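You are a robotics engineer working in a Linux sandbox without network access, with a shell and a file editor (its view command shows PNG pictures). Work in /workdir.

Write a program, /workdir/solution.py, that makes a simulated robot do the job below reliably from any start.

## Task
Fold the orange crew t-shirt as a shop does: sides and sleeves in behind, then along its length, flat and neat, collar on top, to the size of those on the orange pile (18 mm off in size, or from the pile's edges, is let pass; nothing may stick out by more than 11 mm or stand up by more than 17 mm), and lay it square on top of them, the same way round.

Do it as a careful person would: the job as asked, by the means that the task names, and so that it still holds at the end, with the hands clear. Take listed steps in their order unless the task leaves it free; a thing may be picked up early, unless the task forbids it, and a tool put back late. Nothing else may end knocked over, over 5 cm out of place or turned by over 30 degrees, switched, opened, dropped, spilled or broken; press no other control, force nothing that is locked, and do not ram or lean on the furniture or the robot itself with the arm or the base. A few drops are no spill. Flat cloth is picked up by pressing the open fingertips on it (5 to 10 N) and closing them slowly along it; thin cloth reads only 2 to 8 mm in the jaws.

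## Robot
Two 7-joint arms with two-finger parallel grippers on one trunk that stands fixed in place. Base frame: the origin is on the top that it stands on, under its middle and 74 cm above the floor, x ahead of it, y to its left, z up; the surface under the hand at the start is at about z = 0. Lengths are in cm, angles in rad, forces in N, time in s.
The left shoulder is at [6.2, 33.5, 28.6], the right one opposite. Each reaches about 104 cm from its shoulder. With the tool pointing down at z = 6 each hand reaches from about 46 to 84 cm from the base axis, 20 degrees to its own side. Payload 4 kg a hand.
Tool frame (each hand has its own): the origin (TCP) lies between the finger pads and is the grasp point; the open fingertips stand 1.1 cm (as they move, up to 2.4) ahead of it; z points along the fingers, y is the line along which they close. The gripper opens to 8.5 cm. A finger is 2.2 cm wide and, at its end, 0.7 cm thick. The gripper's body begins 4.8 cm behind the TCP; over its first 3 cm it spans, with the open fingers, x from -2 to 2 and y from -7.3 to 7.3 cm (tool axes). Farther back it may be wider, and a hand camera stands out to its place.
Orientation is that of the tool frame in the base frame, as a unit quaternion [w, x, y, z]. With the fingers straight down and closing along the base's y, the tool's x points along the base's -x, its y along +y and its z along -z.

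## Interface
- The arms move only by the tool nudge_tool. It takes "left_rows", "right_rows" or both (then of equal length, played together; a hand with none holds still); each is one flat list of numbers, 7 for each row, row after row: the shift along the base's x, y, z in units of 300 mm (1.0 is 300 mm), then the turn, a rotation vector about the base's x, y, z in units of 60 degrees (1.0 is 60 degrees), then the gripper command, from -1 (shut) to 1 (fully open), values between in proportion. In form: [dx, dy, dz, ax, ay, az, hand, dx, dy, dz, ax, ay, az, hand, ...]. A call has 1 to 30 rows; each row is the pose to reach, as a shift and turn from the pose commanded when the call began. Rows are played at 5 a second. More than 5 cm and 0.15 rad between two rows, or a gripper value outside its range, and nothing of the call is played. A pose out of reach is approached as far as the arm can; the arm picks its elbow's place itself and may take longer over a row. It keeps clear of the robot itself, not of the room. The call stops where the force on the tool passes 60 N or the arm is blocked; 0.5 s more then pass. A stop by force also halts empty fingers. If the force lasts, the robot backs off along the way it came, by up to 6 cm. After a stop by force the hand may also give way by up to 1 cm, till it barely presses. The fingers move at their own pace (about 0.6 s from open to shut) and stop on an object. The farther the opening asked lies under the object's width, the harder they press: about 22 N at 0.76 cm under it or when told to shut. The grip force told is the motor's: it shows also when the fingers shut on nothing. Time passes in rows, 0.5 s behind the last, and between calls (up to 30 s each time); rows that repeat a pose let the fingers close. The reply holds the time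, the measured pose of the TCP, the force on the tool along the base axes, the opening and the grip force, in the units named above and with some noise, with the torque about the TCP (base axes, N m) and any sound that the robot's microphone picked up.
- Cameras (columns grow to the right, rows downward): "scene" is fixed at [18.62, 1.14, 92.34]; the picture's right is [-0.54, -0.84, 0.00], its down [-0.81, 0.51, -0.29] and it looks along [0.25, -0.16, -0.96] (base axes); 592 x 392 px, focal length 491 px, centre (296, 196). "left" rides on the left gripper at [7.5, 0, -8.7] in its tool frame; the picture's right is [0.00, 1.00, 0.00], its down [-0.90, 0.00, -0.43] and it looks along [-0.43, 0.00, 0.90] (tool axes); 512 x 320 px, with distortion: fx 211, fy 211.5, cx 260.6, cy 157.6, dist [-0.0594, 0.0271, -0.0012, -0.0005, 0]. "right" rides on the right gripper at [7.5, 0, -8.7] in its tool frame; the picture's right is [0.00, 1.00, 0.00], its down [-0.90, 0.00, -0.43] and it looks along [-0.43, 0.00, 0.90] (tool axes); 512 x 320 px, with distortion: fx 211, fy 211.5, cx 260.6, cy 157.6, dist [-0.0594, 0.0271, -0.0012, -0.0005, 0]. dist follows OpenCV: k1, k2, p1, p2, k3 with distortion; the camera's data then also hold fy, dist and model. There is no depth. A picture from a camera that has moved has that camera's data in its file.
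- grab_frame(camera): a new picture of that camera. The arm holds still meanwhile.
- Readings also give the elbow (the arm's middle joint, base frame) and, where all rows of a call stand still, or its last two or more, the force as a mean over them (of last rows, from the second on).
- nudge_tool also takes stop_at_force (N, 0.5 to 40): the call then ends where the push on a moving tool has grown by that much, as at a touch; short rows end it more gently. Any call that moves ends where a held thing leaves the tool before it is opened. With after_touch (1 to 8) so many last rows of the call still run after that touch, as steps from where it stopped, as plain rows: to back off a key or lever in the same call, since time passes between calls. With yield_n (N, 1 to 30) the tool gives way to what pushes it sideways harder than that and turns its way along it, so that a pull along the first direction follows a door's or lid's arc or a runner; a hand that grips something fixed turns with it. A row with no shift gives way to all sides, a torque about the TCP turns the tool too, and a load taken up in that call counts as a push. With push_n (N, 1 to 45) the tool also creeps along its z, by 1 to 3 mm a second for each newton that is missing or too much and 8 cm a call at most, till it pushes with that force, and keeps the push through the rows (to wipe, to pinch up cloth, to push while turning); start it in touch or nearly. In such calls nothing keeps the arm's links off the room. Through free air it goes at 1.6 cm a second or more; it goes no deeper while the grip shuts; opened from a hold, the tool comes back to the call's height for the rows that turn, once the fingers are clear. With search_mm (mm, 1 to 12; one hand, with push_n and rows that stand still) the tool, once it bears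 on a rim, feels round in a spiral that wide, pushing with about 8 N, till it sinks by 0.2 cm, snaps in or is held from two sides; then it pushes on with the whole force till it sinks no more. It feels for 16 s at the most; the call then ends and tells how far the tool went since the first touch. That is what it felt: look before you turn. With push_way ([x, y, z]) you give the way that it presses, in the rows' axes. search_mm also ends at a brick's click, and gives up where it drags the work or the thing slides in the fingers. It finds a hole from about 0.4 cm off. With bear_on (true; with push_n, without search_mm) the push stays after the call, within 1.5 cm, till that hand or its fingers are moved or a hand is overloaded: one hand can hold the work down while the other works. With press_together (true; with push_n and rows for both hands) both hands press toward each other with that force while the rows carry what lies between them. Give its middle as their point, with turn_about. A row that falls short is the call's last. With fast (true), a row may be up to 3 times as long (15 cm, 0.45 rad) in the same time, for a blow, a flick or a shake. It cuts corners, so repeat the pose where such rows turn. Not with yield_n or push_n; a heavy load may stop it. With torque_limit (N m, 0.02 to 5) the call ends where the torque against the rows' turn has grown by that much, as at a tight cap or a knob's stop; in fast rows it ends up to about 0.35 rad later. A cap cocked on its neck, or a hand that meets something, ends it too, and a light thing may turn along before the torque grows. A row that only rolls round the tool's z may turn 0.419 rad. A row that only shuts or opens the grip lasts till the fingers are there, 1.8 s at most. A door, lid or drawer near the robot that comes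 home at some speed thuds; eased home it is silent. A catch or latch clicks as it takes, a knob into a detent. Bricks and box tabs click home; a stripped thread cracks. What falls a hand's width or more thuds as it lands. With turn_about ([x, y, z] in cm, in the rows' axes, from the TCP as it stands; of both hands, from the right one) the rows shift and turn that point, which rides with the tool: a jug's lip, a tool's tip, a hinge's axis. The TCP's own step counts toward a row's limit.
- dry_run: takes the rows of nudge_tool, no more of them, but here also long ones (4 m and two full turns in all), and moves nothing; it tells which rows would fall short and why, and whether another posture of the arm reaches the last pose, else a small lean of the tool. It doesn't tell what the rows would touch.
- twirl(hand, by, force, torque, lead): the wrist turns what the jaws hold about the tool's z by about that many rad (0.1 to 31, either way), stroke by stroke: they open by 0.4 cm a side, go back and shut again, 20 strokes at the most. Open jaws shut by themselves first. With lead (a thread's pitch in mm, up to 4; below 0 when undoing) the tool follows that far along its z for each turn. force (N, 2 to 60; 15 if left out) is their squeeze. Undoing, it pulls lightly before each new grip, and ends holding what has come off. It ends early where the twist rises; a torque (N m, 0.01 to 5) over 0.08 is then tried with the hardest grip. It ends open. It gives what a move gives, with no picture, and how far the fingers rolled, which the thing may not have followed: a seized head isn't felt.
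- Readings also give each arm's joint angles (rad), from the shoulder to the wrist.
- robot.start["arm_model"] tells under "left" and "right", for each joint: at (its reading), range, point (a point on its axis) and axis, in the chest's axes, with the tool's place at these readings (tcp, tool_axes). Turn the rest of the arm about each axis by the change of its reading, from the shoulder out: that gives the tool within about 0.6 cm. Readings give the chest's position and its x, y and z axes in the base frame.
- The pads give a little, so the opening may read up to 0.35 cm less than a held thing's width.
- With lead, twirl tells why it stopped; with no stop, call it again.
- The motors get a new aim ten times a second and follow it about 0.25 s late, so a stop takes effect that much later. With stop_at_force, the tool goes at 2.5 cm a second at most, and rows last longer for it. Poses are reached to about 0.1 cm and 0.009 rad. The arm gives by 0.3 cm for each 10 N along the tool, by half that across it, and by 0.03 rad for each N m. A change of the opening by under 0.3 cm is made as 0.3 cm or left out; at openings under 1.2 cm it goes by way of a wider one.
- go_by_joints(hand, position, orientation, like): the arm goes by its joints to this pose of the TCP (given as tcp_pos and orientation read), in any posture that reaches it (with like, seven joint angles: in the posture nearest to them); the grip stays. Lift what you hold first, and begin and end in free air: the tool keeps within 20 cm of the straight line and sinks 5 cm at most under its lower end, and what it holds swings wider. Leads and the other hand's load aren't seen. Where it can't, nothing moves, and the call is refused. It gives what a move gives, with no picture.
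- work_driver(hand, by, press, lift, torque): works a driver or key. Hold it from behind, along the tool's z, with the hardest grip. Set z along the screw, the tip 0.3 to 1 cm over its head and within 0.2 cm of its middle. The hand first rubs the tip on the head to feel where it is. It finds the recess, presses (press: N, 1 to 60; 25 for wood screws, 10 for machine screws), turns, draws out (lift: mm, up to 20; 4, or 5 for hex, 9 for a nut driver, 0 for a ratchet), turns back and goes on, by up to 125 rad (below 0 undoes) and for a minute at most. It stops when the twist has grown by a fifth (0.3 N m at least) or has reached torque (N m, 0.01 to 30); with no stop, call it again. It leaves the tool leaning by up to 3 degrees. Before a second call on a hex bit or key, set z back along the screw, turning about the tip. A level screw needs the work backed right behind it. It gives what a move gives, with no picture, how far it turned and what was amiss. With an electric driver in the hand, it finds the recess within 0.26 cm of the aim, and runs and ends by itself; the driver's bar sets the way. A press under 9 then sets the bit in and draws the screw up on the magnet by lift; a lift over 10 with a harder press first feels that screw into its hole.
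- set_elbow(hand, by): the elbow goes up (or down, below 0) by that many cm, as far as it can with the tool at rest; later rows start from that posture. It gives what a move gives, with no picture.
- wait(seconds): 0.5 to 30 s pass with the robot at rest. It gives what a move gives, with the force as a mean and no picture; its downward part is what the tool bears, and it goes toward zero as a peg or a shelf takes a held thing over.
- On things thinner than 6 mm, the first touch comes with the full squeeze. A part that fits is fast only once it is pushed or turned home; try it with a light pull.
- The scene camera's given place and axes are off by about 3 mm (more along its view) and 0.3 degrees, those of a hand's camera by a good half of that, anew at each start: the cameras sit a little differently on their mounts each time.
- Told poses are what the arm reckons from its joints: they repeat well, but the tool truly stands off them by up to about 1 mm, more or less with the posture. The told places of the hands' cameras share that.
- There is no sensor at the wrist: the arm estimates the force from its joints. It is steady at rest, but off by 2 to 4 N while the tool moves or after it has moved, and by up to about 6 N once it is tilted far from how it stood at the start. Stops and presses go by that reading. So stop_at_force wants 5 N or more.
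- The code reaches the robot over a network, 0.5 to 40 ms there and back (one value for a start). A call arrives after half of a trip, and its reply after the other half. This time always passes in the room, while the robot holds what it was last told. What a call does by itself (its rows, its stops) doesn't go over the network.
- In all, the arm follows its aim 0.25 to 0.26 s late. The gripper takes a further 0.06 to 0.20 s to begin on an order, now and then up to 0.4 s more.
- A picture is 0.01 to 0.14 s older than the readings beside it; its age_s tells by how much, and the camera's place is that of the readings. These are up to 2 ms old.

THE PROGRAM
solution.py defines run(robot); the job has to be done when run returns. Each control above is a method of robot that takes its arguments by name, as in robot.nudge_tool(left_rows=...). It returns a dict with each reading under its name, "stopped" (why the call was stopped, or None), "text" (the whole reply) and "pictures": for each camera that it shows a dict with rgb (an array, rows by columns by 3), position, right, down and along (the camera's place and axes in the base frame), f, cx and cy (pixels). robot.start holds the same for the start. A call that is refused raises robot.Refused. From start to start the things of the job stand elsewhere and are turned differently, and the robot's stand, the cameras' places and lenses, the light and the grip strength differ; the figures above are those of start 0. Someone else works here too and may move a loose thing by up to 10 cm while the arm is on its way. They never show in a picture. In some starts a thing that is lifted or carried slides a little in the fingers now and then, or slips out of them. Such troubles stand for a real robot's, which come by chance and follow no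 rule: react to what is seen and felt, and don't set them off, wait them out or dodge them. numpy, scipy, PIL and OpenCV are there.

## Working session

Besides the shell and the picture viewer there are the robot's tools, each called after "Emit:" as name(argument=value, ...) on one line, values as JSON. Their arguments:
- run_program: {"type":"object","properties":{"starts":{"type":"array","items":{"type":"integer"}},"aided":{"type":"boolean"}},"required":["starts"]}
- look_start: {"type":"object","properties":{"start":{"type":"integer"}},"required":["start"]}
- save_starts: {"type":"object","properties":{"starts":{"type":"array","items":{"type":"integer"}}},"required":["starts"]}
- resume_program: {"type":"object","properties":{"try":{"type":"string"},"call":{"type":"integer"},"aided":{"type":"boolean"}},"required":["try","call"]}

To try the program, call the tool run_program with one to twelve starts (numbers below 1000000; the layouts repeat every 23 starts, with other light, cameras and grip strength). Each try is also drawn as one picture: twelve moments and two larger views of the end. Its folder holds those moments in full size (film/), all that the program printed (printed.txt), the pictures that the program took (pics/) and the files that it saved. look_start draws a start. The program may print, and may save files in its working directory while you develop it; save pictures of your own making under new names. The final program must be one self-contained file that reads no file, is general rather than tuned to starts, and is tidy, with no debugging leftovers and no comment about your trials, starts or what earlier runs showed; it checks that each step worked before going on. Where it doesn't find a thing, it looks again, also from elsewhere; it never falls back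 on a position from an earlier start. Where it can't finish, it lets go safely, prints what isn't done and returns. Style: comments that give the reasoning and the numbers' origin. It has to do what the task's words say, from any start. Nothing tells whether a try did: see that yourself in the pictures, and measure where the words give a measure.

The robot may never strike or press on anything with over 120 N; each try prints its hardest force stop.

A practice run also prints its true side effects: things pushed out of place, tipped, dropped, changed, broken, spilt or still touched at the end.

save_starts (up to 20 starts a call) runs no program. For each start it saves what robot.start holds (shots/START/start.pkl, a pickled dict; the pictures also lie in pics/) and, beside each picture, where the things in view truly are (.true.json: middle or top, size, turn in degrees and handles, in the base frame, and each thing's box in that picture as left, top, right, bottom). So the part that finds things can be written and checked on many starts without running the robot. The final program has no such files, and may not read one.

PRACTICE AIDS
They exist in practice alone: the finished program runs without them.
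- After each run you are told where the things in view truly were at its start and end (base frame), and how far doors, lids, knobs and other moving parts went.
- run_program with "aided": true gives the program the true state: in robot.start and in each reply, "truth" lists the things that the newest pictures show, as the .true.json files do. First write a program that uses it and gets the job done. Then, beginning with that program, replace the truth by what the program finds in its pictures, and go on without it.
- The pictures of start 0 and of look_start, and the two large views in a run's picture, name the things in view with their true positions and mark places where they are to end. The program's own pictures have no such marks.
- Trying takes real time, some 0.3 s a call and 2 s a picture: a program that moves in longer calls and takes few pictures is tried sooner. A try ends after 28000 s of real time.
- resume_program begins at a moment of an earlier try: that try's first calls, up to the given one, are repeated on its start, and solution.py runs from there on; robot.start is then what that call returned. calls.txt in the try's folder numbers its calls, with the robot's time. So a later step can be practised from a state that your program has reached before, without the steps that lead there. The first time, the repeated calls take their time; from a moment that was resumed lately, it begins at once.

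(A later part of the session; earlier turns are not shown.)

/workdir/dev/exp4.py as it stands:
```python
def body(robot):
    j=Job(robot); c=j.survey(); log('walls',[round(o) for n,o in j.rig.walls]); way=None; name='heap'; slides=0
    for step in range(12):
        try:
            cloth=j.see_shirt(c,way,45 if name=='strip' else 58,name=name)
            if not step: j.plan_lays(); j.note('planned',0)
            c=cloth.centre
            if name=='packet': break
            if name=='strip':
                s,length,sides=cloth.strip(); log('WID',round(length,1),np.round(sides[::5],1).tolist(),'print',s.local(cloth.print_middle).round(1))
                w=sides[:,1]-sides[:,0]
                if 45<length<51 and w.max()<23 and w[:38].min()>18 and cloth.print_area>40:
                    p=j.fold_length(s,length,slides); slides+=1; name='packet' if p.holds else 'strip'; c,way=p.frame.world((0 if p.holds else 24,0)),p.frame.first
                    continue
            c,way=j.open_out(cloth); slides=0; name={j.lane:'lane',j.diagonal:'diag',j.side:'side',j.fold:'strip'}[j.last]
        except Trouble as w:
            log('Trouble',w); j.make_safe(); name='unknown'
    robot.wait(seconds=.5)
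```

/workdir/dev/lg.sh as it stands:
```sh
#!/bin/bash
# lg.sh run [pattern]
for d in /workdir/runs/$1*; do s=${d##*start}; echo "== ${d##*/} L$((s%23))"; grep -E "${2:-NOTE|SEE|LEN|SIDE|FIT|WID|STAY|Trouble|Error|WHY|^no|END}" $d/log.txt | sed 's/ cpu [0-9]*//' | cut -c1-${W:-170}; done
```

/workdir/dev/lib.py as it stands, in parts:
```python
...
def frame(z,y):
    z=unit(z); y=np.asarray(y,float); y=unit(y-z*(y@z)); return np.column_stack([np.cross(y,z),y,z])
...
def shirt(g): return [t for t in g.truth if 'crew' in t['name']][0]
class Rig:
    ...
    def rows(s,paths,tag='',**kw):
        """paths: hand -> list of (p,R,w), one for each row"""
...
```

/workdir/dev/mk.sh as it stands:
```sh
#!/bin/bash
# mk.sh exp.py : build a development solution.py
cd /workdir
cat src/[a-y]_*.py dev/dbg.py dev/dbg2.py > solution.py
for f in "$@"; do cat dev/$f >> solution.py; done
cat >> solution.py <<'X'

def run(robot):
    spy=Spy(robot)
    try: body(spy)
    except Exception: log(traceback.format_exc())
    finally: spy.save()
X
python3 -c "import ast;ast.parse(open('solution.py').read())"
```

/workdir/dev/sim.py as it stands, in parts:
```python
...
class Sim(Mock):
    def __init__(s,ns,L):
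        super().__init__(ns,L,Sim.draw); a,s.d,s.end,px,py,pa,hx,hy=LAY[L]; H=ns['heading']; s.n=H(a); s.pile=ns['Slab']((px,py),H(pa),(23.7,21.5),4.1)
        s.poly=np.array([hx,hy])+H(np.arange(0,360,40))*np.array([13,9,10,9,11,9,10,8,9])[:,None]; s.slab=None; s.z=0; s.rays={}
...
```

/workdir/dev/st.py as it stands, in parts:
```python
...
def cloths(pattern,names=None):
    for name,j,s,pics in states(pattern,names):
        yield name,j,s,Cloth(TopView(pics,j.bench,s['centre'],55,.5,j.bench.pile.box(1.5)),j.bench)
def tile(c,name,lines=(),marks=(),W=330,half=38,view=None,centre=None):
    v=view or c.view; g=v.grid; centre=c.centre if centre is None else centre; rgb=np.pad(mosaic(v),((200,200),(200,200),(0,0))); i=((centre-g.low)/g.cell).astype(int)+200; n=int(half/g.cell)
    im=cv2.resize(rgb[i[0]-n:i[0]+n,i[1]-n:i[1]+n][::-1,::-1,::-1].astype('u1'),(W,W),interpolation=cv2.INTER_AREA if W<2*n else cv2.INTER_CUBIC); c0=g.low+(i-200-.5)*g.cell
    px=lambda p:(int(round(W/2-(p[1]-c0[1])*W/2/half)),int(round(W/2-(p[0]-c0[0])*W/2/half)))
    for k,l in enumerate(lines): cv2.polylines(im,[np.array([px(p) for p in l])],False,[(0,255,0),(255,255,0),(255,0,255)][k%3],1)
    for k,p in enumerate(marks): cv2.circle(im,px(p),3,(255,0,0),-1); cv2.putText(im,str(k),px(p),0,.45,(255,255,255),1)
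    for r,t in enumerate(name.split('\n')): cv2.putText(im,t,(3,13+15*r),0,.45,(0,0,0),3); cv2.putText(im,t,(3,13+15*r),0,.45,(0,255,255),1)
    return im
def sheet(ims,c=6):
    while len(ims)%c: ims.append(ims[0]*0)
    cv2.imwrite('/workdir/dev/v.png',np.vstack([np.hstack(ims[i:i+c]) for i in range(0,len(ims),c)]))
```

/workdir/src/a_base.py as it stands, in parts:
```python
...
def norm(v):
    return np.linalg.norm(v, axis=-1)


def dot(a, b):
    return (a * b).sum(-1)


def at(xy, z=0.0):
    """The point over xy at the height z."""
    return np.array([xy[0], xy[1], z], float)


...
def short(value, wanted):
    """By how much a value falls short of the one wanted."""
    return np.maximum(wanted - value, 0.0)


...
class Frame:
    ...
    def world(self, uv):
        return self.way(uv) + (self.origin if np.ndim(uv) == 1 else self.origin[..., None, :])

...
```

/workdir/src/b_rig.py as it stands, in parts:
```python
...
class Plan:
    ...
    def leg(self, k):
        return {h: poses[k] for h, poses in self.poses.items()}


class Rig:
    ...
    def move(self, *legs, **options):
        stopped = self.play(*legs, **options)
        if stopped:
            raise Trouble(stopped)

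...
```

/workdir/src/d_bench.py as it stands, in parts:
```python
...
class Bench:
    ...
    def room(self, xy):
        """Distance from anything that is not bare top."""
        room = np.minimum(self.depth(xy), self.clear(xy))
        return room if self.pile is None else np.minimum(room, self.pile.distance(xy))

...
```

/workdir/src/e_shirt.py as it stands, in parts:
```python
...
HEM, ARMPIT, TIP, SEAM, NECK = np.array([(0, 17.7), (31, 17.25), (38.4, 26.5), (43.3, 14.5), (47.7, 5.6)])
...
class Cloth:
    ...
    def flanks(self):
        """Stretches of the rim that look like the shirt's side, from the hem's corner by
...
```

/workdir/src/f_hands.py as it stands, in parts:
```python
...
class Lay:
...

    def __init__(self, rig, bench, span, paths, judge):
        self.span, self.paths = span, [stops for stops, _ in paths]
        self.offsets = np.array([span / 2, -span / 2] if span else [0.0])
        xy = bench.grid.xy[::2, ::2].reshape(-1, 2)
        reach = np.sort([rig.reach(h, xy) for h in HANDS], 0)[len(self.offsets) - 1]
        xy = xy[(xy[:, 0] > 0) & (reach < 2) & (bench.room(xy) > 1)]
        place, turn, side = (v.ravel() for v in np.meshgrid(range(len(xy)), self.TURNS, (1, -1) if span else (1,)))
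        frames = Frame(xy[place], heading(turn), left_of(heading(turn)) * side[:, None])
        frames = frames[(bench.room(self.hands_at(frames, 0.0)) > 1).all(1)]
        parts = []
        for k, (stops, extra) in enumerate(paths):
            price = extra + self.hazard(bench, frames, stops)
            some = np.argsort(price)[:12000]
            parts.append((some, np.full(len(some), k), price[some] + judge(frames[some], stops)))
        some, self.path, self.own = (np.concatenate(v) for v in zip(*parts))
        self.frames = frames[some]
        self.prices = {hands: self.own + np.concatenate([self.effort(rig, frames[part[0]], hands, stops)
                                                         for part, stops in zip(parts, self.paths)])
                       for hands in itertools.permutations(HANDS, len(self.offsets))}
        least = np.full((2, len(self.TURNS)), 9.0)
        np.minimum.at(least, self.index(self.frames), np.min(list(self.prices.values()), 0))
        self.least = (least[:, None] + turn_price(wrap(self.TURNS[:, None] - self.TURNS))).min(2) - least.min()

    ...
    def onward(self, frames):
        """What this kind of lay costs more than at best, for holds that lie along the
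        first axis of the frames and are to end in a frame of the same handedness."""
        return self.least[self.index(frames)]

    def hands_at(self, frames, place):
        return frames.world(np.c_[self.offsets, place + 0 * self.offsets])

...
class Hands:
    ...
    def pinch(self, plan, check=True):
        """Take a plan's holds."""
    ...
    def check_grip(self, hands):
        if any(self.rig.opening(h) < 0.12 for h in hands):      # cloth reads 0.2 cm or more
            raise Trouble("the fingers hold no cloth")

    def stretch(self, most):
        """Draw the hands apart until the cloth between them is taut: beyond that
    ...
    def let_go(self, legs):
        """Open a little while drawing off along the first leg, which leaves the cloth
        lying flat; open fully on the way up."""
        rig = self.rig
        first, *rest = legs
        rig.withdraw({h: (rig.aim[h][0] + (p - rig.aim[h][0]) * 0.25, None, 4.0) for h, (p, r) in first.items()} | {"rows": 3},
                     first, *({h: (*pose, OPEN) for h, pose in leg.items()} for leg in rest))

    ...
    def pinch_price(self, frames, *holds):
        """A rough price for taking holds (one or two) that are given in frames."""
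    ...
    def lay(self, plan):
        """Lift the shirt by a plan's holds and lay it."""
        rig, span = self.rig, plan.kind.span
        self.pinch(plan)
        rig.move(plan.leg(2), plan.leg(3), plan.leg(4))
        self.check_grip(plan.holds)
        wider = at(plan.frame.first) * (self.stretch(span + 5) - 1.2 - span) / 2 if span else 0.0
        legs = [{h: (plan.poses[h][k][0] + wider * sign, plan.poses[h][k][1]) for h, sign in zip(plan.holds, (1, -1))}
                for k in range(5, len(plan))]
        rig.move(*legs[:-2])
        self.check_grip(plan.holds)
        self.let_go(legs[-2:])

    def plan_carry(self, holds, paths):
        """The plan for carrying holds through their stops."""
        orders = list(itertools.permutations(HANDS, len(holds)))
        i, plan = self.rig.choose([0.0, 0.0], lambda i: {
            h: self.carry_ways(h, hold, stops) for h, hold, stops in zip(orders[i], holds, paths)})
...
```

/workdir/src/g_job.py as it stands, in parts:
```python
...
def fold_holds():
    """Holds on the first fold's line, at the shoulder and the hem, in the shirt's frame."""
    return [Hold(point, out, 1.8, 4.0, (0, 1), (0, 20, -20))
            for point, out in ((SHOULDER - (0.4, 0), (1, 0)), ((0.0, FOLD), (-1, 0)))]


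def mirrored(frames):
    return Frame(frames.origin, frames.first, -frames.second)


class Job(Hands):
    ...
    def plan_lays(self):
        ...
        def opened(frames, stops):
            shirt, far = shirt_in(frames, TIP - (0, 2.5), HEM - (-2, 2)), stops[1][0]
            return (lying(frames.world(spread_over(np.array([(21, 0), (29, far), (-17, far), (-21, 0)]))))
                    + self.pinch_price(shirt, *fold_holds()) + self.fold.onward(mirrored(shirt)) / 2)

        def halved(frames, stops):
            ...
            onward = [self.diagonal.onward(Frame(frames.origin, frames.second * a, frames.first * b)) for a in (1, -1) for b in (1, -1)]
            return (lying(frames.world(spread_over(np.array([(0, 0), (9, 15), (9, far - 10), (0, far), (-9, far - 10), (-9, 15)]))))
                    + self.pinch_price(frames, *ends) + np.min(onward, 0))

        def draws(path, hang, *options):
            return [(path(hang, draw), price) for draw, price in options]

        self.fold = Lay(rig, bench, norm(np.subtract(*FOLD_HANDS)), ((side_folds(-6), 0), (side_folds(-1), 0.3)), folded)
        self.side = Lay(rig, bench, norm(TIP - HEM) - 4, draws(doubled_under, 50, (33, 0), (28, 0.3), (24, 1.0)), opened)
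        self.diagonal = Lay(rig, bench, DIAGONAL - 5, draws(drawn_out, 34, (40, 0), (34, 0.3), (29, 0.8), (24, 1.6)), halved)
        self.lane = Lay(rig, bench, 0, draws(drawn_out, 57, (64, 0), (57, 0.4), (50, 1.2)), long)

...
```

```bash
cd /workdir && export OMP_NUM_THREADS=1 && python3 - <<'X'
import sys; sys.path.insert(0,'dev'); from ed import *
sub(G,"""                    + self.pinch_price(shirt, *fold_holds()) + self.fold.onward(mirrored(shirt)) / 2)""",
"""                    + self.pinch_price(shirt, *fold_holds()) + self.fold.onward(mirrored(shirt)) / 2
                    + (short(bench.room(shirt.world([TIP, HEM])).min(1), 3.5) / 2) ** 2)""")
X
dev/mk.sh exp4.py; time timeout 570 python3 dev/sim.py 9,3,6,4,8,13 'NOTE lay,NOTE no,NOTE st,NOTE tuck,NOTE slide,NOTE ready,Trouble,SEE pack' | cut -c1-150
```

```text
== 9 57s
NOTE stations 17 [2.7, 5.9, 9.5] cpu 34
NOTE lay ('left',) [24.0, -12.0] -10 -100 64.0 0.06 0.04 0.03 cpu 39
NOTE lay ('left',) [24.0, -12.0] -10 -100 64.0 0.18 0.08 0.03 cpu 40
NOTE lay ('left', 'right') [26.0, 34.0] 60 150 40.0 1.94 1.55 1.27 cpu 42
NOTE lay ('left', 'right') [28.0, 16.0] 50 140 13 2.31 1.62 1.27 cpu 44
NOTE lay ('left', 'right') [38.0, 2.0] 50 -40 9 2.74 2.29 2.07 cpu 45
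NOTE lay ('left', 'right') [28.0, 16.0] 50 140 13 2.15 1.53 1.27 cpu 48
NOTE lay ('left', 'right') [38.0, 2.0] 50 -40 9 2.73 2.29 2.07 cpu 49
NOTE lay ('left',) [24.0, -12.0] -10 -100 64.0 0.24 0.1 0.03 cpu 51
NOTE lay ('left',) [24.0, -12.0] -10 -100 64.0 0.18 0.08 0.03 cpu 52
NOTE lay ('left', 'right') [26.0, 34.0] 60 150 40.0 1.94 1.55 1.27 cpu 53
NOTE lay ('left', 'right') [28.0, 16.0] 50 140 13 2.31 1.62 1.27 cpu 55
NOTE lay ('left', 'right') [38.0, 2.0] 50 -40 9 2.73 2.29 2.07 cpu 57
== 3 63s
NOTE stations 24 [0.8, 1.7, 2.2] cpu 31
NOTE lay ('right',) [42.0, -44.0] 20 -70 64.0 0.22 0.19 0.11 cpu 37
NOTE lay ('left', 'right') [46.0, -16.0] 90 0 29.0 1.37 1.33 1.16 cpu 38
NOTE lay ('left', 'right') [42.0, -4.0] 90 0 13 1.88 1.13 0.65 cpu 41
NOTE lay ('left', 'right') [24.0, -22.0] 110 -160 13 1.51 1.23 0.83 cpu 44
NOTE lay ('right', 'left') [42.0, -4.0] -90 0 13 2.21 1.99 0.82 cpu 44
NOTE lay ('left', 'right') [42.0, -4.0] 90 0 13 0.92 0.76 0.65 cpu 45
NOTE lay ('left', 'right') [24.0, -22.0] 110 -160 13 1.5 1.22 0.83 cpu 48
NOTE lay ('right', 'left') [42.0, -4.0] -90 0 13 2.19 1.98 0.82 cpu 48
NOTE lay ('right',) [42.0, -44.0] 20 -70 64.0 0.22 0.19 0.11 cpu 50
NOTE lay ('left', 'right') [46.0, -16.0] 90 0 29.0 1.37 1.33 1.16 cpu 51
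NOTE lay ('left', 'right') [42.0, -4.0] 90 0 13 1.88 1.13 0.65 cpu 54
NOTE lay ('left', 'right') [24.0, -22.0] 110 -160 13 1.51 1.23 0.83 cpu 56
NOTE lay ('right', 'left') [42.0, -4.0] -90 0 13 2.19 1.98 0.82 cpu 57
NOTE lay ('left', 'right') [42.0, -4.0] 90 0 13 0.92 0.76 0.65 cpu 58
NOTE lay ('left', 'right') [24.0, -22.0] 110 -160 13 1.5 1.22 0.83 cpu 61
NOTE lay ('right', 'left') [42.0, -4.0] -90 0 13 2.19 1.98 0.82 cpu 61
== 6 52s
NOTE stations 10 [1.7, 3.7] cpu 83
NOTE lay ('right',) [40.0, -54.0] 20 -70 64.0 0.17 0.15 0.12 cpu 88
NOTE lay ('right',) [40.0, -54.0] 20 -70 64.0 0.18 0.15 0.12 cpu 89
NOTE lay ('left', 'right') [46.0, -20.0] 90 0 29.0 1.56 1.49 1.46 cpu 90
NOTE lay ('left', 'right') [42.0, -28.0] 90 0 9 2.92 1.91 1.11 cpu 95
NOTE lay ('left', 'right') [24.0, -26.0] 110 -160 13 1.34 1.17 0.8 cpu 97
NOTE lay ('left', 'right') [42.0, -28.0] 90 0 13 1.01 0.9 0.83 cpu 98
NOTE lay ('left', 'right') [24.0, -26.0] 110 -160 13 1.34 1.17 0.8 cpu 100
NOTE lay ('right',) [40.0, -54.0] 20 -70 64.0 0.18 0.15 0.12 cpu 101
NOTE lay ('right',) [40.0, -54.0] 20 -70 64.0 0.18 0.15 0.12 cpu 102
NOTE lay ('left', 'right') [46.0, -20.0] 90 0 29.0 1.56 1.49 1.46 cpu 103
NOTE lay ('left', 'right') [26.0, -26.0] 120 -150 13 2.69 2.07 0.99 cpu 107
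NOTE lay ('left', 'right') [42.0, -28.0] 90 0 13 0.95 0.89 0.83 cpu 108
== 4 58s
NOTE stations 26 [3.0, 4.5, 5.6, 8.0] cpu 90
NOTE lay ('left',) [26.0, -20.0] 0 -90 64.0 0.23 0.2 0.19 cpu 96
NOTE lay ('left', 'right') [50.0, 2.0] 50 -40 29.0 3.5 2.68 2.17 cpu 98
NOTE lay ('left', 'right') [40.0, 16.0] 180 90 13 2.47 2.15 0.97 cpu 100
Trouble the pose was not reached
NOTE lay ('left', 'right') [40.0, 16.0] 180 90 13 2.49 2.15 0.97 cpu 101
Trouble the pose was not reached
NOTE lay ('left', 'right') [40.0, 16.0] 180 90 13 2.48 2.15 0.97 cpu 103
Trouble the pose was not reached
NOTE lay ('left', 'right') [40.0, -2.0] 50 -40 9 2.63 2.43 2.26 cpu 105
NOTE lay ('right', 'left') [52.0, 8.0] -130 -40 18 1.62 1.45 1.26 cpu 105
NOTE lay ('right', 'left') [32.0, 4.0] -140 130 9 2.05 1.77 1.72 cpu 109
NOTE lay ('right', 'left') [52.0, 8.0] -130 -40 18 2.22 1.59 1.26 cpu 110
NOTE lay ('right', 'left') [32.0, 4.0] -140 130 9 2.05 1.77 1.72 cpu 114
NOTE lay ('left',) [26.0, -20.0] 0 -90 64.0 0.32 0.21 0.19 cpu 115
NOTE lay ('left', 'right') [50.0, 2.0] 50 -40 29.0 3.5 2.68 2.17 cpu 118
NOTE lay ('left',) [26.0, -20.0] 0 -90 64.0 0.23 0.2 0.19 cpu 119
== 8 72s
NOTE stations 15 [2.1, 2.9] cpu 147
NOTE lay ('left',) [28.0, -32.0] 0 -90 64.0 0.19 0.17 0.15 cpu 152
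NOTE lay ('left', 'right') [36.0, -14.0] 90 0 24.0 4.83 4.49 3.31 cpu 154
NOTE lay ('left', 'right') [34.0, 0.0] 90 0 9 7.29 5.19 4.35 cpu 158
NOTE lay ('right', 'left') [34.0, 0.0] -90 0 9 6.77 4.67 3.83 cpu 161
NOTE lay ('right', 'left') [20.0, -32.0] -110 160 9 4.24 3.71 2.68 cpu 164
NOTE lay ('right', 'left') [34.0, 0.0] -90 0 9 4.3 3.99 3.83 cpu 165
NOTE lay ('right', 'left') [20.0, -32.0] -110 160 9 4.24 3.71 2.68 cpu 168
NOTE lay ('left',) [28.0, -32.0] 0 -90 64.0 0.19 0.16 0.15 cpu 169
NOTE lay ('left', 'right') [36.0, -14.0] 90 0 24.0 4.83 4.49 3.31 cpu 171
NOTE lay ('right', 'left') [34.0, 0.0] -90 0 9 4.48 4.18 3.83 cpu 172
NOTE lay ('left', 'right') [34.0, 0.0] 90 0 9 5.0 4.7 4.35 cpu 172
NOTE lay ('right', 'left') [20.0, -32.0] -110 160 9 4.24 3.71 2.68 cpu 175
NOTE lay ('right', 'left') [34.0, 0.0] -90 0 9 4.3 3.99 3.83 cpu 176
NOTE lay ('right', 'left') [20.0, -32.0] -110 160 9 4.24 3.71 2.68 cpu 179
== 13 62s
NOTE stations 43 [1.2, 1.9, 2.5, 2.9, 3.4, 4.5] cpu 155
NOTE lay ('left',) [24.0, -12.0] -10 -100 64.0 0.06 0.04 0.03 cpu 161
NOTE lay ('left',) [24.0, -12.0] -10 -100 64.0 0.12 0.06 0.03 cpu 162
NOTE lay ('left', 'right') [26.0, 34.0] 70 160 40.0 0.97 0.69 0.57 cpu 163
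NOTE lay ('left', 'right') [28.0, 20.0] 50 140 13 0.83 0.62 0.44 cpu 166
NOTE lay ('left', 'right') [48.0, 12.0] 50 -40 13 0.72 0.55 0.47 cpu 167
NOTE lay ('left', 'right') [28.0, 20.0] 50 140 13 0.81 0.58 0.44 cpu 170
NOTE lay ('left', 'right') [48.0, 12.0] 50 -40 13 0.72 0.55 0.47 cpu 172
NOTE lay ('left',) [24.0, -12.0] -10 -100 64.0 0.07 0.04 0.03 cpu 173
NOTE lay ('left',) [24.0, -12.0] -10 -100 64.0 0.12 0.06 0.03 cpu 174
NOTE lay ('left', 'right') [26.0, 34.0] 70 160 40.0 0.97 0.69 0.57 cpu 175
NOTE lay ('right', 'left') [30.0, 28.0] -110 160 18 1.83 1.12 0.54 cpu 179
NOTE ready [0.1, 0.1, 44.6] cpu 180
NOTE lay ('right', 'left') [32.0, 20.0] -130 140 -6 1.61 1.54 1.5 cpu 180
real	3m3.109s
user	5m58.461s
sys	0m2.215s
```

```bash
cd /workdir && export OMP_NUM_THREADS=1 && python3 - <<'X'
import sys; sys.path.insert(0,'dev'); from ed import *
sub(F,"""    def hands_at(self, frames, place):""","""    def blame(self, frame):
        \"\"\"Raise the price round a frame in which the lay has failed.\"\"\"
        near = (norm(self.frames.origin - frame.origin) < 10) & (dot(self.frames.second, frame.second) > 0.9)
        self.prices = {hands: price + 1.0 * near for hands, price in self.prices.items()}

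    def hands_at(self, frames, place):""")
sub(F,"""        self.pinch(plan)
        rig.move(plan.leg(2), plan.leg(3), plan.leg(4))
        self.check_grip(plan.holds)
        wider = at(plan.frame.first) * (self.stretch(span + 5) - 1.2 - span) / 2 if span else 0.0
        legs = [{h: (plan.poses[h][k][0] + wider * sign, plan.poses[h][k][1]) for h, sign in zip(plan.holds, (1, -1))}
                for k in range(5, len(plan))]
        rig.move(*legs[:-2])
        self.check_grip(plan.holds)
        self.let_go(legs[-2:])
""","""        self.pinch(plan)
        try:
            rig.move(plan.leg(2), plan.leg(3), plan.leg(4))
            self.check_grip(plan.holds)
            wider = at(plan.frame.first) * (self.stretch(plan.kind.most) - 1.2 - span) / 2 if span else 0.0
            legs = [{h: (plan.poses[h][k][0] + wider * sign, plan.poses[h][k][1]) for h, sign in zip(plan.holds, (1, -1))}
                    for k in range(5, len(plan))]
            rig.move(*legs[:-2])
            self.check_grip(plan.holds)
            self.let_go(legs[-2:])
        except Trouble:
            plan.kind.blame(plan.frame)
            raise
""")
sub(F,"""    def __init__(self, rig, bench, span, paths, judge):
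        self.span, self.paths = span, [stops for stops, _ in paths]""","""    def __init__(self, rig, bench, span, paths, judge, stretch=5.0):
        self.span, self.most, self.paths = span, span + stretch, [stops for stops, _ in paths]""")
sub(G,"(24, 1.0)), opened)","(24, 1.0)), opened, 1.5)")
sub('dev/exp4.py','range(12)','range(9)')
X
dev/mk.sh exp4.py; timeout 200 python3 dev/sim.py 0,14 'NOTE tuck,Trouble,SEE pack'
```

```text
== 0 51s
NOTE tuck ['right', 'left'] [44.8, -34.2] 90 1.3 cpu 49
SEE packet area 515 print 76 unseen 0.0 centre [ 44.8 -40.8]
== 14 63s
```

Emit:
run_program(starts=[506,507,508,509,510,512,514,515,517,519,524,527], aided=true)

```text
start 506: the program ran to its end; ended at 310 s after 143 calls; force stops 0; side effects: none; picture: runs/061_start506/film.png
truly, at the start (base frame, cm): orange crew t-shirt middle [42.4, -1.8, 3.0], its own corners (two of the hem, then the upper outer ends) [[50.2, -3.7, 0.2], [43.5, 1.1, 0.5], [43.5, 6.8, 0.1], [48.0, -10.6, 0.1]], the middle of its top edge [32.5, 0.6, 0.9], 18% lying open; folded orange t-shirt middle [31.6, 28.5, 3.1], turned 113.0 degrees; folded orange t-shirt middle [30.8, 27.5, 1.0], turned 111.0 degrees
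truly, at the end (base frame, cm): orange crew t-shirt middle [44.9, -48.0, 1.4], its own corners (two of the hem, then the upper outer ends) [[36.6, -36.5, 1.4], [54.7, -41.0, 0.8], [42.6, -42.3, 0.5], [45.8, -40.6, 1.4]], the middle of its top edge [51.9, -38.0, 0.2], 30% lying open

start 507: the program ran to its end; ended at 381 s after 165 calls; force stops 0; side effects: none; picture: runs/061_start507/film.png
truly, at the start (base frame, cm): orange crew t-shirt middle [33.5, -16.7, 3.0], its own corners (two of the hem, then the upper outer ends) [[41.5, -17.5, 0.2], [34.2, -13.6, 0.5], [33.4, -8.0, 0.1], [40.4, -24.6, 0.1]], the middle of its top edge [23.4, -15.8, 0.9], 18% lying open; folded orange t-shirt middle [31.4, 28.7, 3.1], turned 63.0 degrees
truly, at the end (base frame, cm): orange crew t-shirt middle [40.3, -15.2, 0.5], its own corners (two of the hem, then the upper outer ends) [[49.7, -45.2, 0.2], [33.3, -20.4, 0.2], [49.2, 11.1, 1.2], [18.5, -27.0, 0.8]], the middle of its top edge [28.8, -0.6, 0.2], 67% lying open; folded orange t-shirt middle [31.4, 28.7, 3.1], turned 63.0 degrees; folded orange t-shirt middle [30.4, 28.3, 1.0], turned 60.0 degrees

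start 508: the program ran to its end; ended at 398 s after 168 calls; force stops 0; side effects: none; picture: runs/061_start508/film.png
truly, at the start (base frame, cm): orange crew t-shirt middle [51.8, 32.3, 3.0], its own corners (two of the hem, then the upper outer ends) [[55.1, 25.0, 0.2], [54.7, 33.3, 0.5], [59.2, 36.8, 0.1], [48.4, 22.4, 0.1]], the middle of its top edge [47.4, 41.5, 0.9], 18% lying open; folded orange t-shirt middle [68.1, 52.4, 3.1], turned 36.0 degrees; folded orange t-shirt middle [67.7, 53.4, 1.0], turned 33.0 degrees
truly, at the end (base frame, cm): orange crew t-shirt middle [33.2, 3.2, 1.6], its own corners (two of the hem, then the upper outer ends) [[28.0, 2.6, 2.8], [29.0, -12.9, 0.5], [38.0, 15.3, 2.9], [37.7, 11.9, 0.1]], the middle of its top edge [41.6, 18.1, 0.5], 33% lying open

start 509: the program ran to its end; ended at 378 s after 159 calls; force stops 0; side effects: none; picture: runs/061_start509/film.png
truly, at the start (base frame, cm): orange crew t-shirt middle [27.2, -7.8, 3.0], its own corners (two of the hem, then the upper outer ends) [[35.0, -9.6, 0.2], [28.2, -4.9, 0.5], [28.0, 0.8, 0.1], [33.0, -16.5, 0.1]], the middle of its top edge [17.2, -5.8, 0.9], 18% lying open; folded orange t-shirt middle [31.2, 30.0, 3.1], turned 95.0 degrees; folded orange t-shirt middle [30.0, 29.1, 1.0], turned 93.0 degrees
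truly, at the end (base frame, cm): orange crew t-shirt middle [34.1, -17.8, 1.1], its own corners (two of the hem, then the upper outer ends) [[34.4, -29.6, 0.2], [43.2, -46.1, 0.2], [29.7, -11.3, 1.5], [24.7, 1.6, 0.6]], the middle of its top edge [26.7, -0.8, 1.1], 44% lying open; folded orange t-shirt middle [31.2, 30.0, 3.1], turned 95.0 degrees; folded orange t-shirt middle [30.0, 29.1, 1.0], turned 93.0 degrees

start 510: the program ran to its end; ended at 366 s after 176 calls; force stops 0; side effects: none; picture: runs/061_start510/film.png
truly, at the start (base frame, cm): orange crew t-shirt middle [19.6, -3.7, 3.0], its own corners (two of the hem, then the upper outer ends) [[24.4, -10.1, 0.2], [22.2, -2.1, 0.5], [25.8, 2.3, 0.1], [18.4, -14.1, 0.1]], the middle of its top edge [13.3, 4.3, 0.9], 18% lying open; folded orange t-shirt middle [46.7, 35.0, 3.1], turned 63.0 degrees; folded orange t-shirt middle [45.1, 34.7, 1.0], turned 61.0 degrees
truly, at the end (base frame, cm): orange crew t-shirt middle [23.2, -6.1, 0.7], its own corners (two of the hem, then the upper outer ends) [[47.7, 0.7, 0.2], [41.1, 10.6, 0.2], [11.3, -13.4, 0.5], [13.0, -3.8, 0.1]], the middle of its top edge [6.5, -20.1, 0.2], 52% lying open; folded orange t-shirt middle [45.1, 34.7, 1.0], turned 61.0 degrees; folded orange t-shirt middle [46.7, 35.0, 3.1], turned 63.0 degrees

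start 512: the program ran to its end; ended at 387 s after 163 calls; force stops 0; side effects: none; picture: runs/061_start512/film.png
truly, at the start (base frame, cm): orange crew t-shirt middle [27.4, -27.3, 3.0], its own corners (two of the hem, then the upper outer ends) [[35.4, -26.4, 0.2], [27.4, -24.2, 0.5], [25.4, -18.9, 0.1], [35.8, -33.6, 0.1]], the middle of its top edge [17.3, -28.7, 0.9], 18% lying open
truly, at the end (base frame, cm): orange crew t-shirt middle [33.0, -33.5, 1.5], its own corners (two of the hem, then the upper outer ends) [[30.3, -35.9, 1.6], [42.6, -59.9, 0.9], [23.7, -28.6, 0.5], [16.5, -22.6, 0.1]], the middle of its top edge [33.6, -16.3, 0.2], 37% lying open; folded orange t-shirt middle [28.4, 20.9, 3.1], turned 94.0 degrees; folded orange t-shirt middle [27.3, 20.3, 1.0], turned 91.0 degrees

start 514: the program ran to its end; ended at 433 s after 199 calls; force stops 0; side effects: none; picture: runs/061_start514/film.png
truly, at the start (base frame, cm): orange crew t-shirt middle [17.5, 57.6, 3.0], its own corners (two of the hem, then the upper outer ends) [[25.4, 56.3, 0.2], [18.3, 60.6, 0.5], [17.9, 66.2, 0.1], [23.8, 49.2, 0.1]], the middle of its top edge [7.4, 59.1, 0.9], 18% lying open; folded orange t-shirt middle [15.3, 85.2, 3.1], turned 93.0 degrees
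truly, at the end (base frame, cm): orange crew t-shirt middle [10.9, 53.1, 0.5], its own corners (two of the hem, then the upper outer ends) [[24.8, 25.7, 0.9], [16.7, 49.9, 0.2], [-17.0, 62.5, 1.0], [33.9, 61.7, 0.3]], the middle of its top edge [8.6, 71.9, 0.2], 69% lying open; folded orange t-shirt middle [14.3, 84.5, 1.0], turned 91.0 degrees; folded orange t-shirt middle [15.3, 85.2, 3.1], turned 93.0 degrees

start 515: the program ran to its end; ended at 384 s after 168 calls; force stops 0; side effects: none; picture: runs/061_start515/film.png
truly, at the start (base frame, cm): orange crew t-shirt middle [35.7, 13.9, 3.0], its own corners (two of the hem, then the upper outer ends) [[38.8, 6.4, 0.2], [38.7, 14.7, 0.5], [43.3, 18.0, 0.1], [31.9, 4.1, 0.1]], the middle of its top edge [31.7, 23.2, 0.9], 18% lying open; folded orange t-shirt middle [51.9, 40.8, 3.1], turned 19.0 degrees; folded orange t-shirt middle [50.9, 41.2, 1.0], turned 16.0 degrees
truly, at the end (base frame, cm): orange crew t-shirt middle [26.7, 17.0, 1.3], its own corners (two of the hem, then the upper outer ends) [[23.9, -14.0, 1.3], [32.8, 16.9, 3.2], [35.0, 30.9, 0.1], [28.4, 18.4, 0.1]], the middle of its top edge [30.1, 34.9, 1.1], 31% lying open

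start 517: the program ran to its end; ended at 363 s after 166 calls; force stops 0; side effects: none; picture: runs/061_start517/film.png
truly, at the start (base frame, cm): orange crew t-shirt middle [40.6, 15.5, 3.0], its own corners (two of the hem, then the upper outer ends) [[42.6, 7.7, 0.2], [43.7, 15.9, 0.5], [48.7, 18.6, 0.1], [35.5, 6.3, 0.1]], the middle of its top edge [38.0, 25.3, 0.9], 18% lying open; folded orange t-shirt middle [53.1, 46.0, 3.1], turned 62.0 degrees; folded orange t-shirt middle [51.4, 45.8, 1.0], turned 59.0 degrees
truly, at the end (base frame, cm): orange crew t-shirt middle [27.3, 15.6, 1.1], its own corners (two of the hem, then the upper outer ends) [[29.4, 16.8, 3.0], [25.0, -11.7, 0.8], [34.1, 18.8, 1.6], [24.4, 40.2, 0.5]], the middle of its top edge [36.8, 27.8, 1.7], 43% lying open

start 519: the program ran to its end; ended at 380 s after 160 calls; force stops 0; side effects: none; picture: runs/061_start519/film.png
truly, at the start (base frame, cm): orange crew t-shirt middle [51.6, 23.3, 3.0], its own corners (two of the hem, then the upper outer ends) [[54.7, 15.9, 0.2], [54.5, 24.2, 0.5], [59.1, 27.7, 0.1], [47.9, 13.5, 0.1]], the middle of its top edge [47.4, 32.6, 0.9], 18% lying open; folded orange t-shirt middle [60.0, 53.3, 3.1], turned 38.0 degrees; folded orange t-shirt middle [59.6, 54.2, 1.0], turned 35.0 degrees
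truly, at the end (base frame, cm): orange crew t-shirt middle [45.0, 23.6, 0.8], its own corners (two of the hem, then the upper outer ends) [[31.5, -1.0, 0.2], [21.2, 19.1, 0.2], [46.6, 45.1, 0.1], [43.2, 34.8, 0.7]], the middle of its top edge [53.7, 32.6, 3.2], 54% lying open; folded orange t-shirt middle [60.0, 53.3, 3.1], turned 38.0 degrees; folded orange t-shirt middle [59.6, 54.2, 1.0], turned 35.0 degrees

start 524: the program ran to its end; ended at 315 s after 138 calls; force stops 0; side effects: none; picture: runs/061_start524/film.png
truly, at the start (base frame, cm): orange crew t-shirt middle [31.3, -23.5, 3.0], its own corners (two of the hem, then the upper outer ends) [[39.4, -24.0, 0.2], [31.9, -20.5, 0.5], [30.8, -14.9, 0.1], [38.5, -31.2, 0.1]], the middle of its top edge [21.2, -23.1, 0.9], 18% lying open
truly, at the end (base frame, cm): orange crew t-shirt middle [31.2, -49.8, 1.2], its own corners (two of the hem, then the upper outer ends) [[25.8, -36.4, 0.8], [42.0, -45.6, 0.8], [30.1, -44.0, 0.6], [29.1, -39.7, 1.0]], the middle of its top edge [40.9, -41.2, 0.2], 33% lying open

start 527: the program ran to its end; ended at 405 s after 154 calls; force stops 0; side effects: none; picture: runs/061_start527/film.png
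truly, at the start (base frame, cm): orange crew t-shirt middle [27.4, -0.4, 3.0], its own corners (two of the hem, then the upper outer ends) [[29.8, -8.1, 0.2], [30.4, 0.2, 0.5], [35.3, 3.2, 0.1], [22.8, -9.8, 0.1]], the middle of its top edge [24.2, 9.3, 0.9], 18% lying open; folded orange t-shirt middle [43.6, 28.3, 3.1], turned 19.0 degrees; folded orange t-shirt middle [42.5, 28.6, 1.0], turned 16.0 degrees
truly, at the end (base frame, cm): orange crew t-shirt middle [24.8, -2.8, 1.6], its own corners (two of the hem, then the upper outer ends) [[23.7, 16.7, 1.4], [26.5, 22.8, 0.3], [29.0, 2.5, 0.9], [24.1, -23.4, 2.9]], the middle of its top edge [25.7, -20.6, 0.4], 45% lying open
```

```bash
cd /workdir && cat > dev/rows.py <<'X'
# rows.py run W [starts]: one row of states for each try, same scale
import sys; sys.path.insert(0,'/workdir/dev'); from st import *
W=int(sys.argv[2]); rows={}; names=sys.argv[3].split(',') if len(sys.argv)>3 else None
for name,j,s,c in cloths(sys.argv[1],names):
    if 'heap' in name: continue
    fl=c.flanks()[:2]; t=s['truth']
    lines=[np.array([c.rim[e[0]],f.world(ARMPIT),c.rim[e[1]]]) for p,f,e in fl]
    rows.setdefault(name.split('.')[0],[]).append(tile(c,name[4:]+f' L{int(name[4:].split(".")[0])%23}\n'+' '.join(f'{p:.1f}' for p,_,_ in fl)+f' p{c.print_area:.0f}',lines,t['own_corners']+[t['neck']] if t else [],W,34))
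if names: sheet(sum(rows.values(),[]),1920//W)
else:
    n=max(map(len,rows.values())); sheet([im for r in rows.values() for im in r+[r[0]*0]*(n-len(r))],n)
X
python3 dev/rows.py '061_start50*,061_start51[02]' 240; W=100 dev/lg.sh 061 'NOTE no|NOTE ready|WID|Trouble|Error|NOTE tuck|NOTE slide'
```

```text
== 061_start506 L0
NOTE ready [0.6, 0.1, 41.6]
WID 47.7 [[-10.2, 11.0], [-10.3, 10.7], [-10.7, 10.3], [-10.6, 10.2], [-10.7, 10.1], [-10.5, 10.3], 
NOTE tuck ['right', 'left'] [43.0, -34.5] 88 1.15
== 061_start507 L1
NOTE no the arms do not reach the holds
== 061_start508 L2
NOTE ready [0.3, 3.4, 41.0]
NOTE no the shirt's side is not flat
NOTE ready [0.4, 0.2, 31.9]
NOTE no the shirt's side is not flat
NOTE ready [0.4, 0.4, 34.9]
NOTE no the shirt's side is not flat
NOTE ready [0.4, 0.4, 36.4]
NOTE no the shirt's side is not flat
NOTE ready [0.3, 0.3, 37.4]
NOTE no the shirt's side is not flat
NOTE ready [0.5, 0.1, 37.3]
NOTE no the shirt's side is not flat
NOTE ready [0.4, 0.3, 38.0]
WID 40.8 [[-11.4, 9.3], [-10.7, 11.6], [-10.4, 10.1], [-10.2, 10.6], [-10.3, 10.3], [-10.4, 10.3], [
== 061_start509 L3
NOTE no the arms do not reach the holds
NOTE no the arms do not reach the holds
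NOTE no the arms do not reach the holds
== 061_start510 L4
NOTE ready [0.3, 0.7, 41.5]
NOTE ready [1.3, 0.2, 40.0]
NOTE no the shirt's side is not flat
WID 47.1 [[-10.5, 10.7], [-10.4, 10.6], [-10.4, 10.2], [-9.8, 9.6], [-9.7, 9.5], [-9.6, 9.8], [-9.6,
NOTE slide ('right', 'left') [-10.2, -2.4] -19.99 7.06 6.43
WID 47.1 [[-10.7, 10.7], [-10.6, 10.6], [-10.4, 10.3], [-9.9, 9.9], [-9.6, 9.6], [-9.6, 9.7], [-9.7,
NOTE slide ('right', 'left') [-0.4, 0.0] -0.54 7.03 6.43
WID 47.0 [[-10.8, 10.6], [-10.6, 10.6], [-10.4, 10.3], [-9.9, 10.0], [-9.6, 9.7], [-9.6, 9.8], [-9.7
NOTE slide ('right', 'left') [-0.1, 0.0] -0.29 7.03 6.43
WID 47.0 [[-10.7, 10.7], [-10.7, 10.6], [-10.5, 10.3], [-9.9, 10.0], [-9.6, 9.7], [-9.6, 9.8], [-9.7
NOTE slide ('right', 'left') [-0.1, 0.0] -0.33 7.03 6.43
WID 47.1 [[-10.8, 10.7], [-10.7, 10.7], [-10.5, 10.4], [-9.9, 10.0], [-9.7, 9.7], [-9.6, 9.7], [-9.7
NOTE slide ('right', 'left') [-0.1, 0.0] -0.27 7.03 6.43
== 061_start512 L6
NOTE no the arms do not reach the holds
NOTE ready [4.3, 0.8, 46.8]
NOTE no the shirt's side is not flat
NOTE ready [0.5, 3.2, 45.1]
NOTE no the shirt's side is not flat
NOTE ready [3.2, 0.8, 45.5]
NOTE no the shirt's side is not flat
NOTE ready [3.5, 0.9, 39.1]
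NOTE no the shirt's side is not flat
NOTE ready [2.7, 0.7, 46.9]
NOTE no the shirt's side is not flat
NOTE ready [0.9, 2.5, 40.6]
NOTE no the shirt's side is not flat
NOTE ready [2.0, 0.7, 37.4]
NOTE no the shirt's side is not flat
== 061_start514 L8
NOTE ready [0.3, 3.1, 39.6]
NOTE no the shirt's side is not flat
NOTE ready [1.8, 0.1, 33.0]
NOTE no the shirt's side is not flat
NOTE ready [0.5, 0.4, 38.7]
WID 47.7 [[-11.0, 10.2], [-11.1, 11.7], [-10.9, 11.3], [-10.8, 11.0], [-10.6, 10.7], [-10.7, 10.6], 
== 061_start515 L9
NOTE ready [1.2, 2.4, 41.2]
NOTE no the shirt's side is not flat
NOTE no the arms do not reach the holds
NOTE no the arms do not reach the holds
== 061_start517 L11
NOTE ready [0.3, 2.8, 40.4]
NOTE no the shirt's side is not flat
== 061_start519 L13
NOTE no the arms do not reach the holds
NOTE ready [0.5, 0.5, 41.6]
WID 50.6 [[-2.0, 8.4], [-12.4, 9.3], [-10.9, 10.0], [-10.0, 10.6], [-9.3, 11.1], [-8.4, 10.2], [-7.5
== 061_start524 L18
NOTE ready [0.4, 1.4, 47.0]
NOTE no the shirt's side is not flat
NOTE ready [0.5, 0.2, 41.0]
WID 46.9 [[-11.6, 10.7], [-11.1, 11.4], [-11.2, 11.3], [-11.1, 11.2], [-10.9, 10.9], [-10.7, 10.5], 
NOTE slide ('left', 'right') [3.1, 10.9] -18.15 4.85 4.72
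WID 46.9 [[-11.4, 10.5], [-11.2, 11.4], [-11.3, 11.5], [-11.1, 11.3], [-11.1, 11.0], [-10.8, 10.6], 
NOTE tuck ['right', 'left'] [34.2, -36.8] 71 4.98
== 061_start527 L21
```

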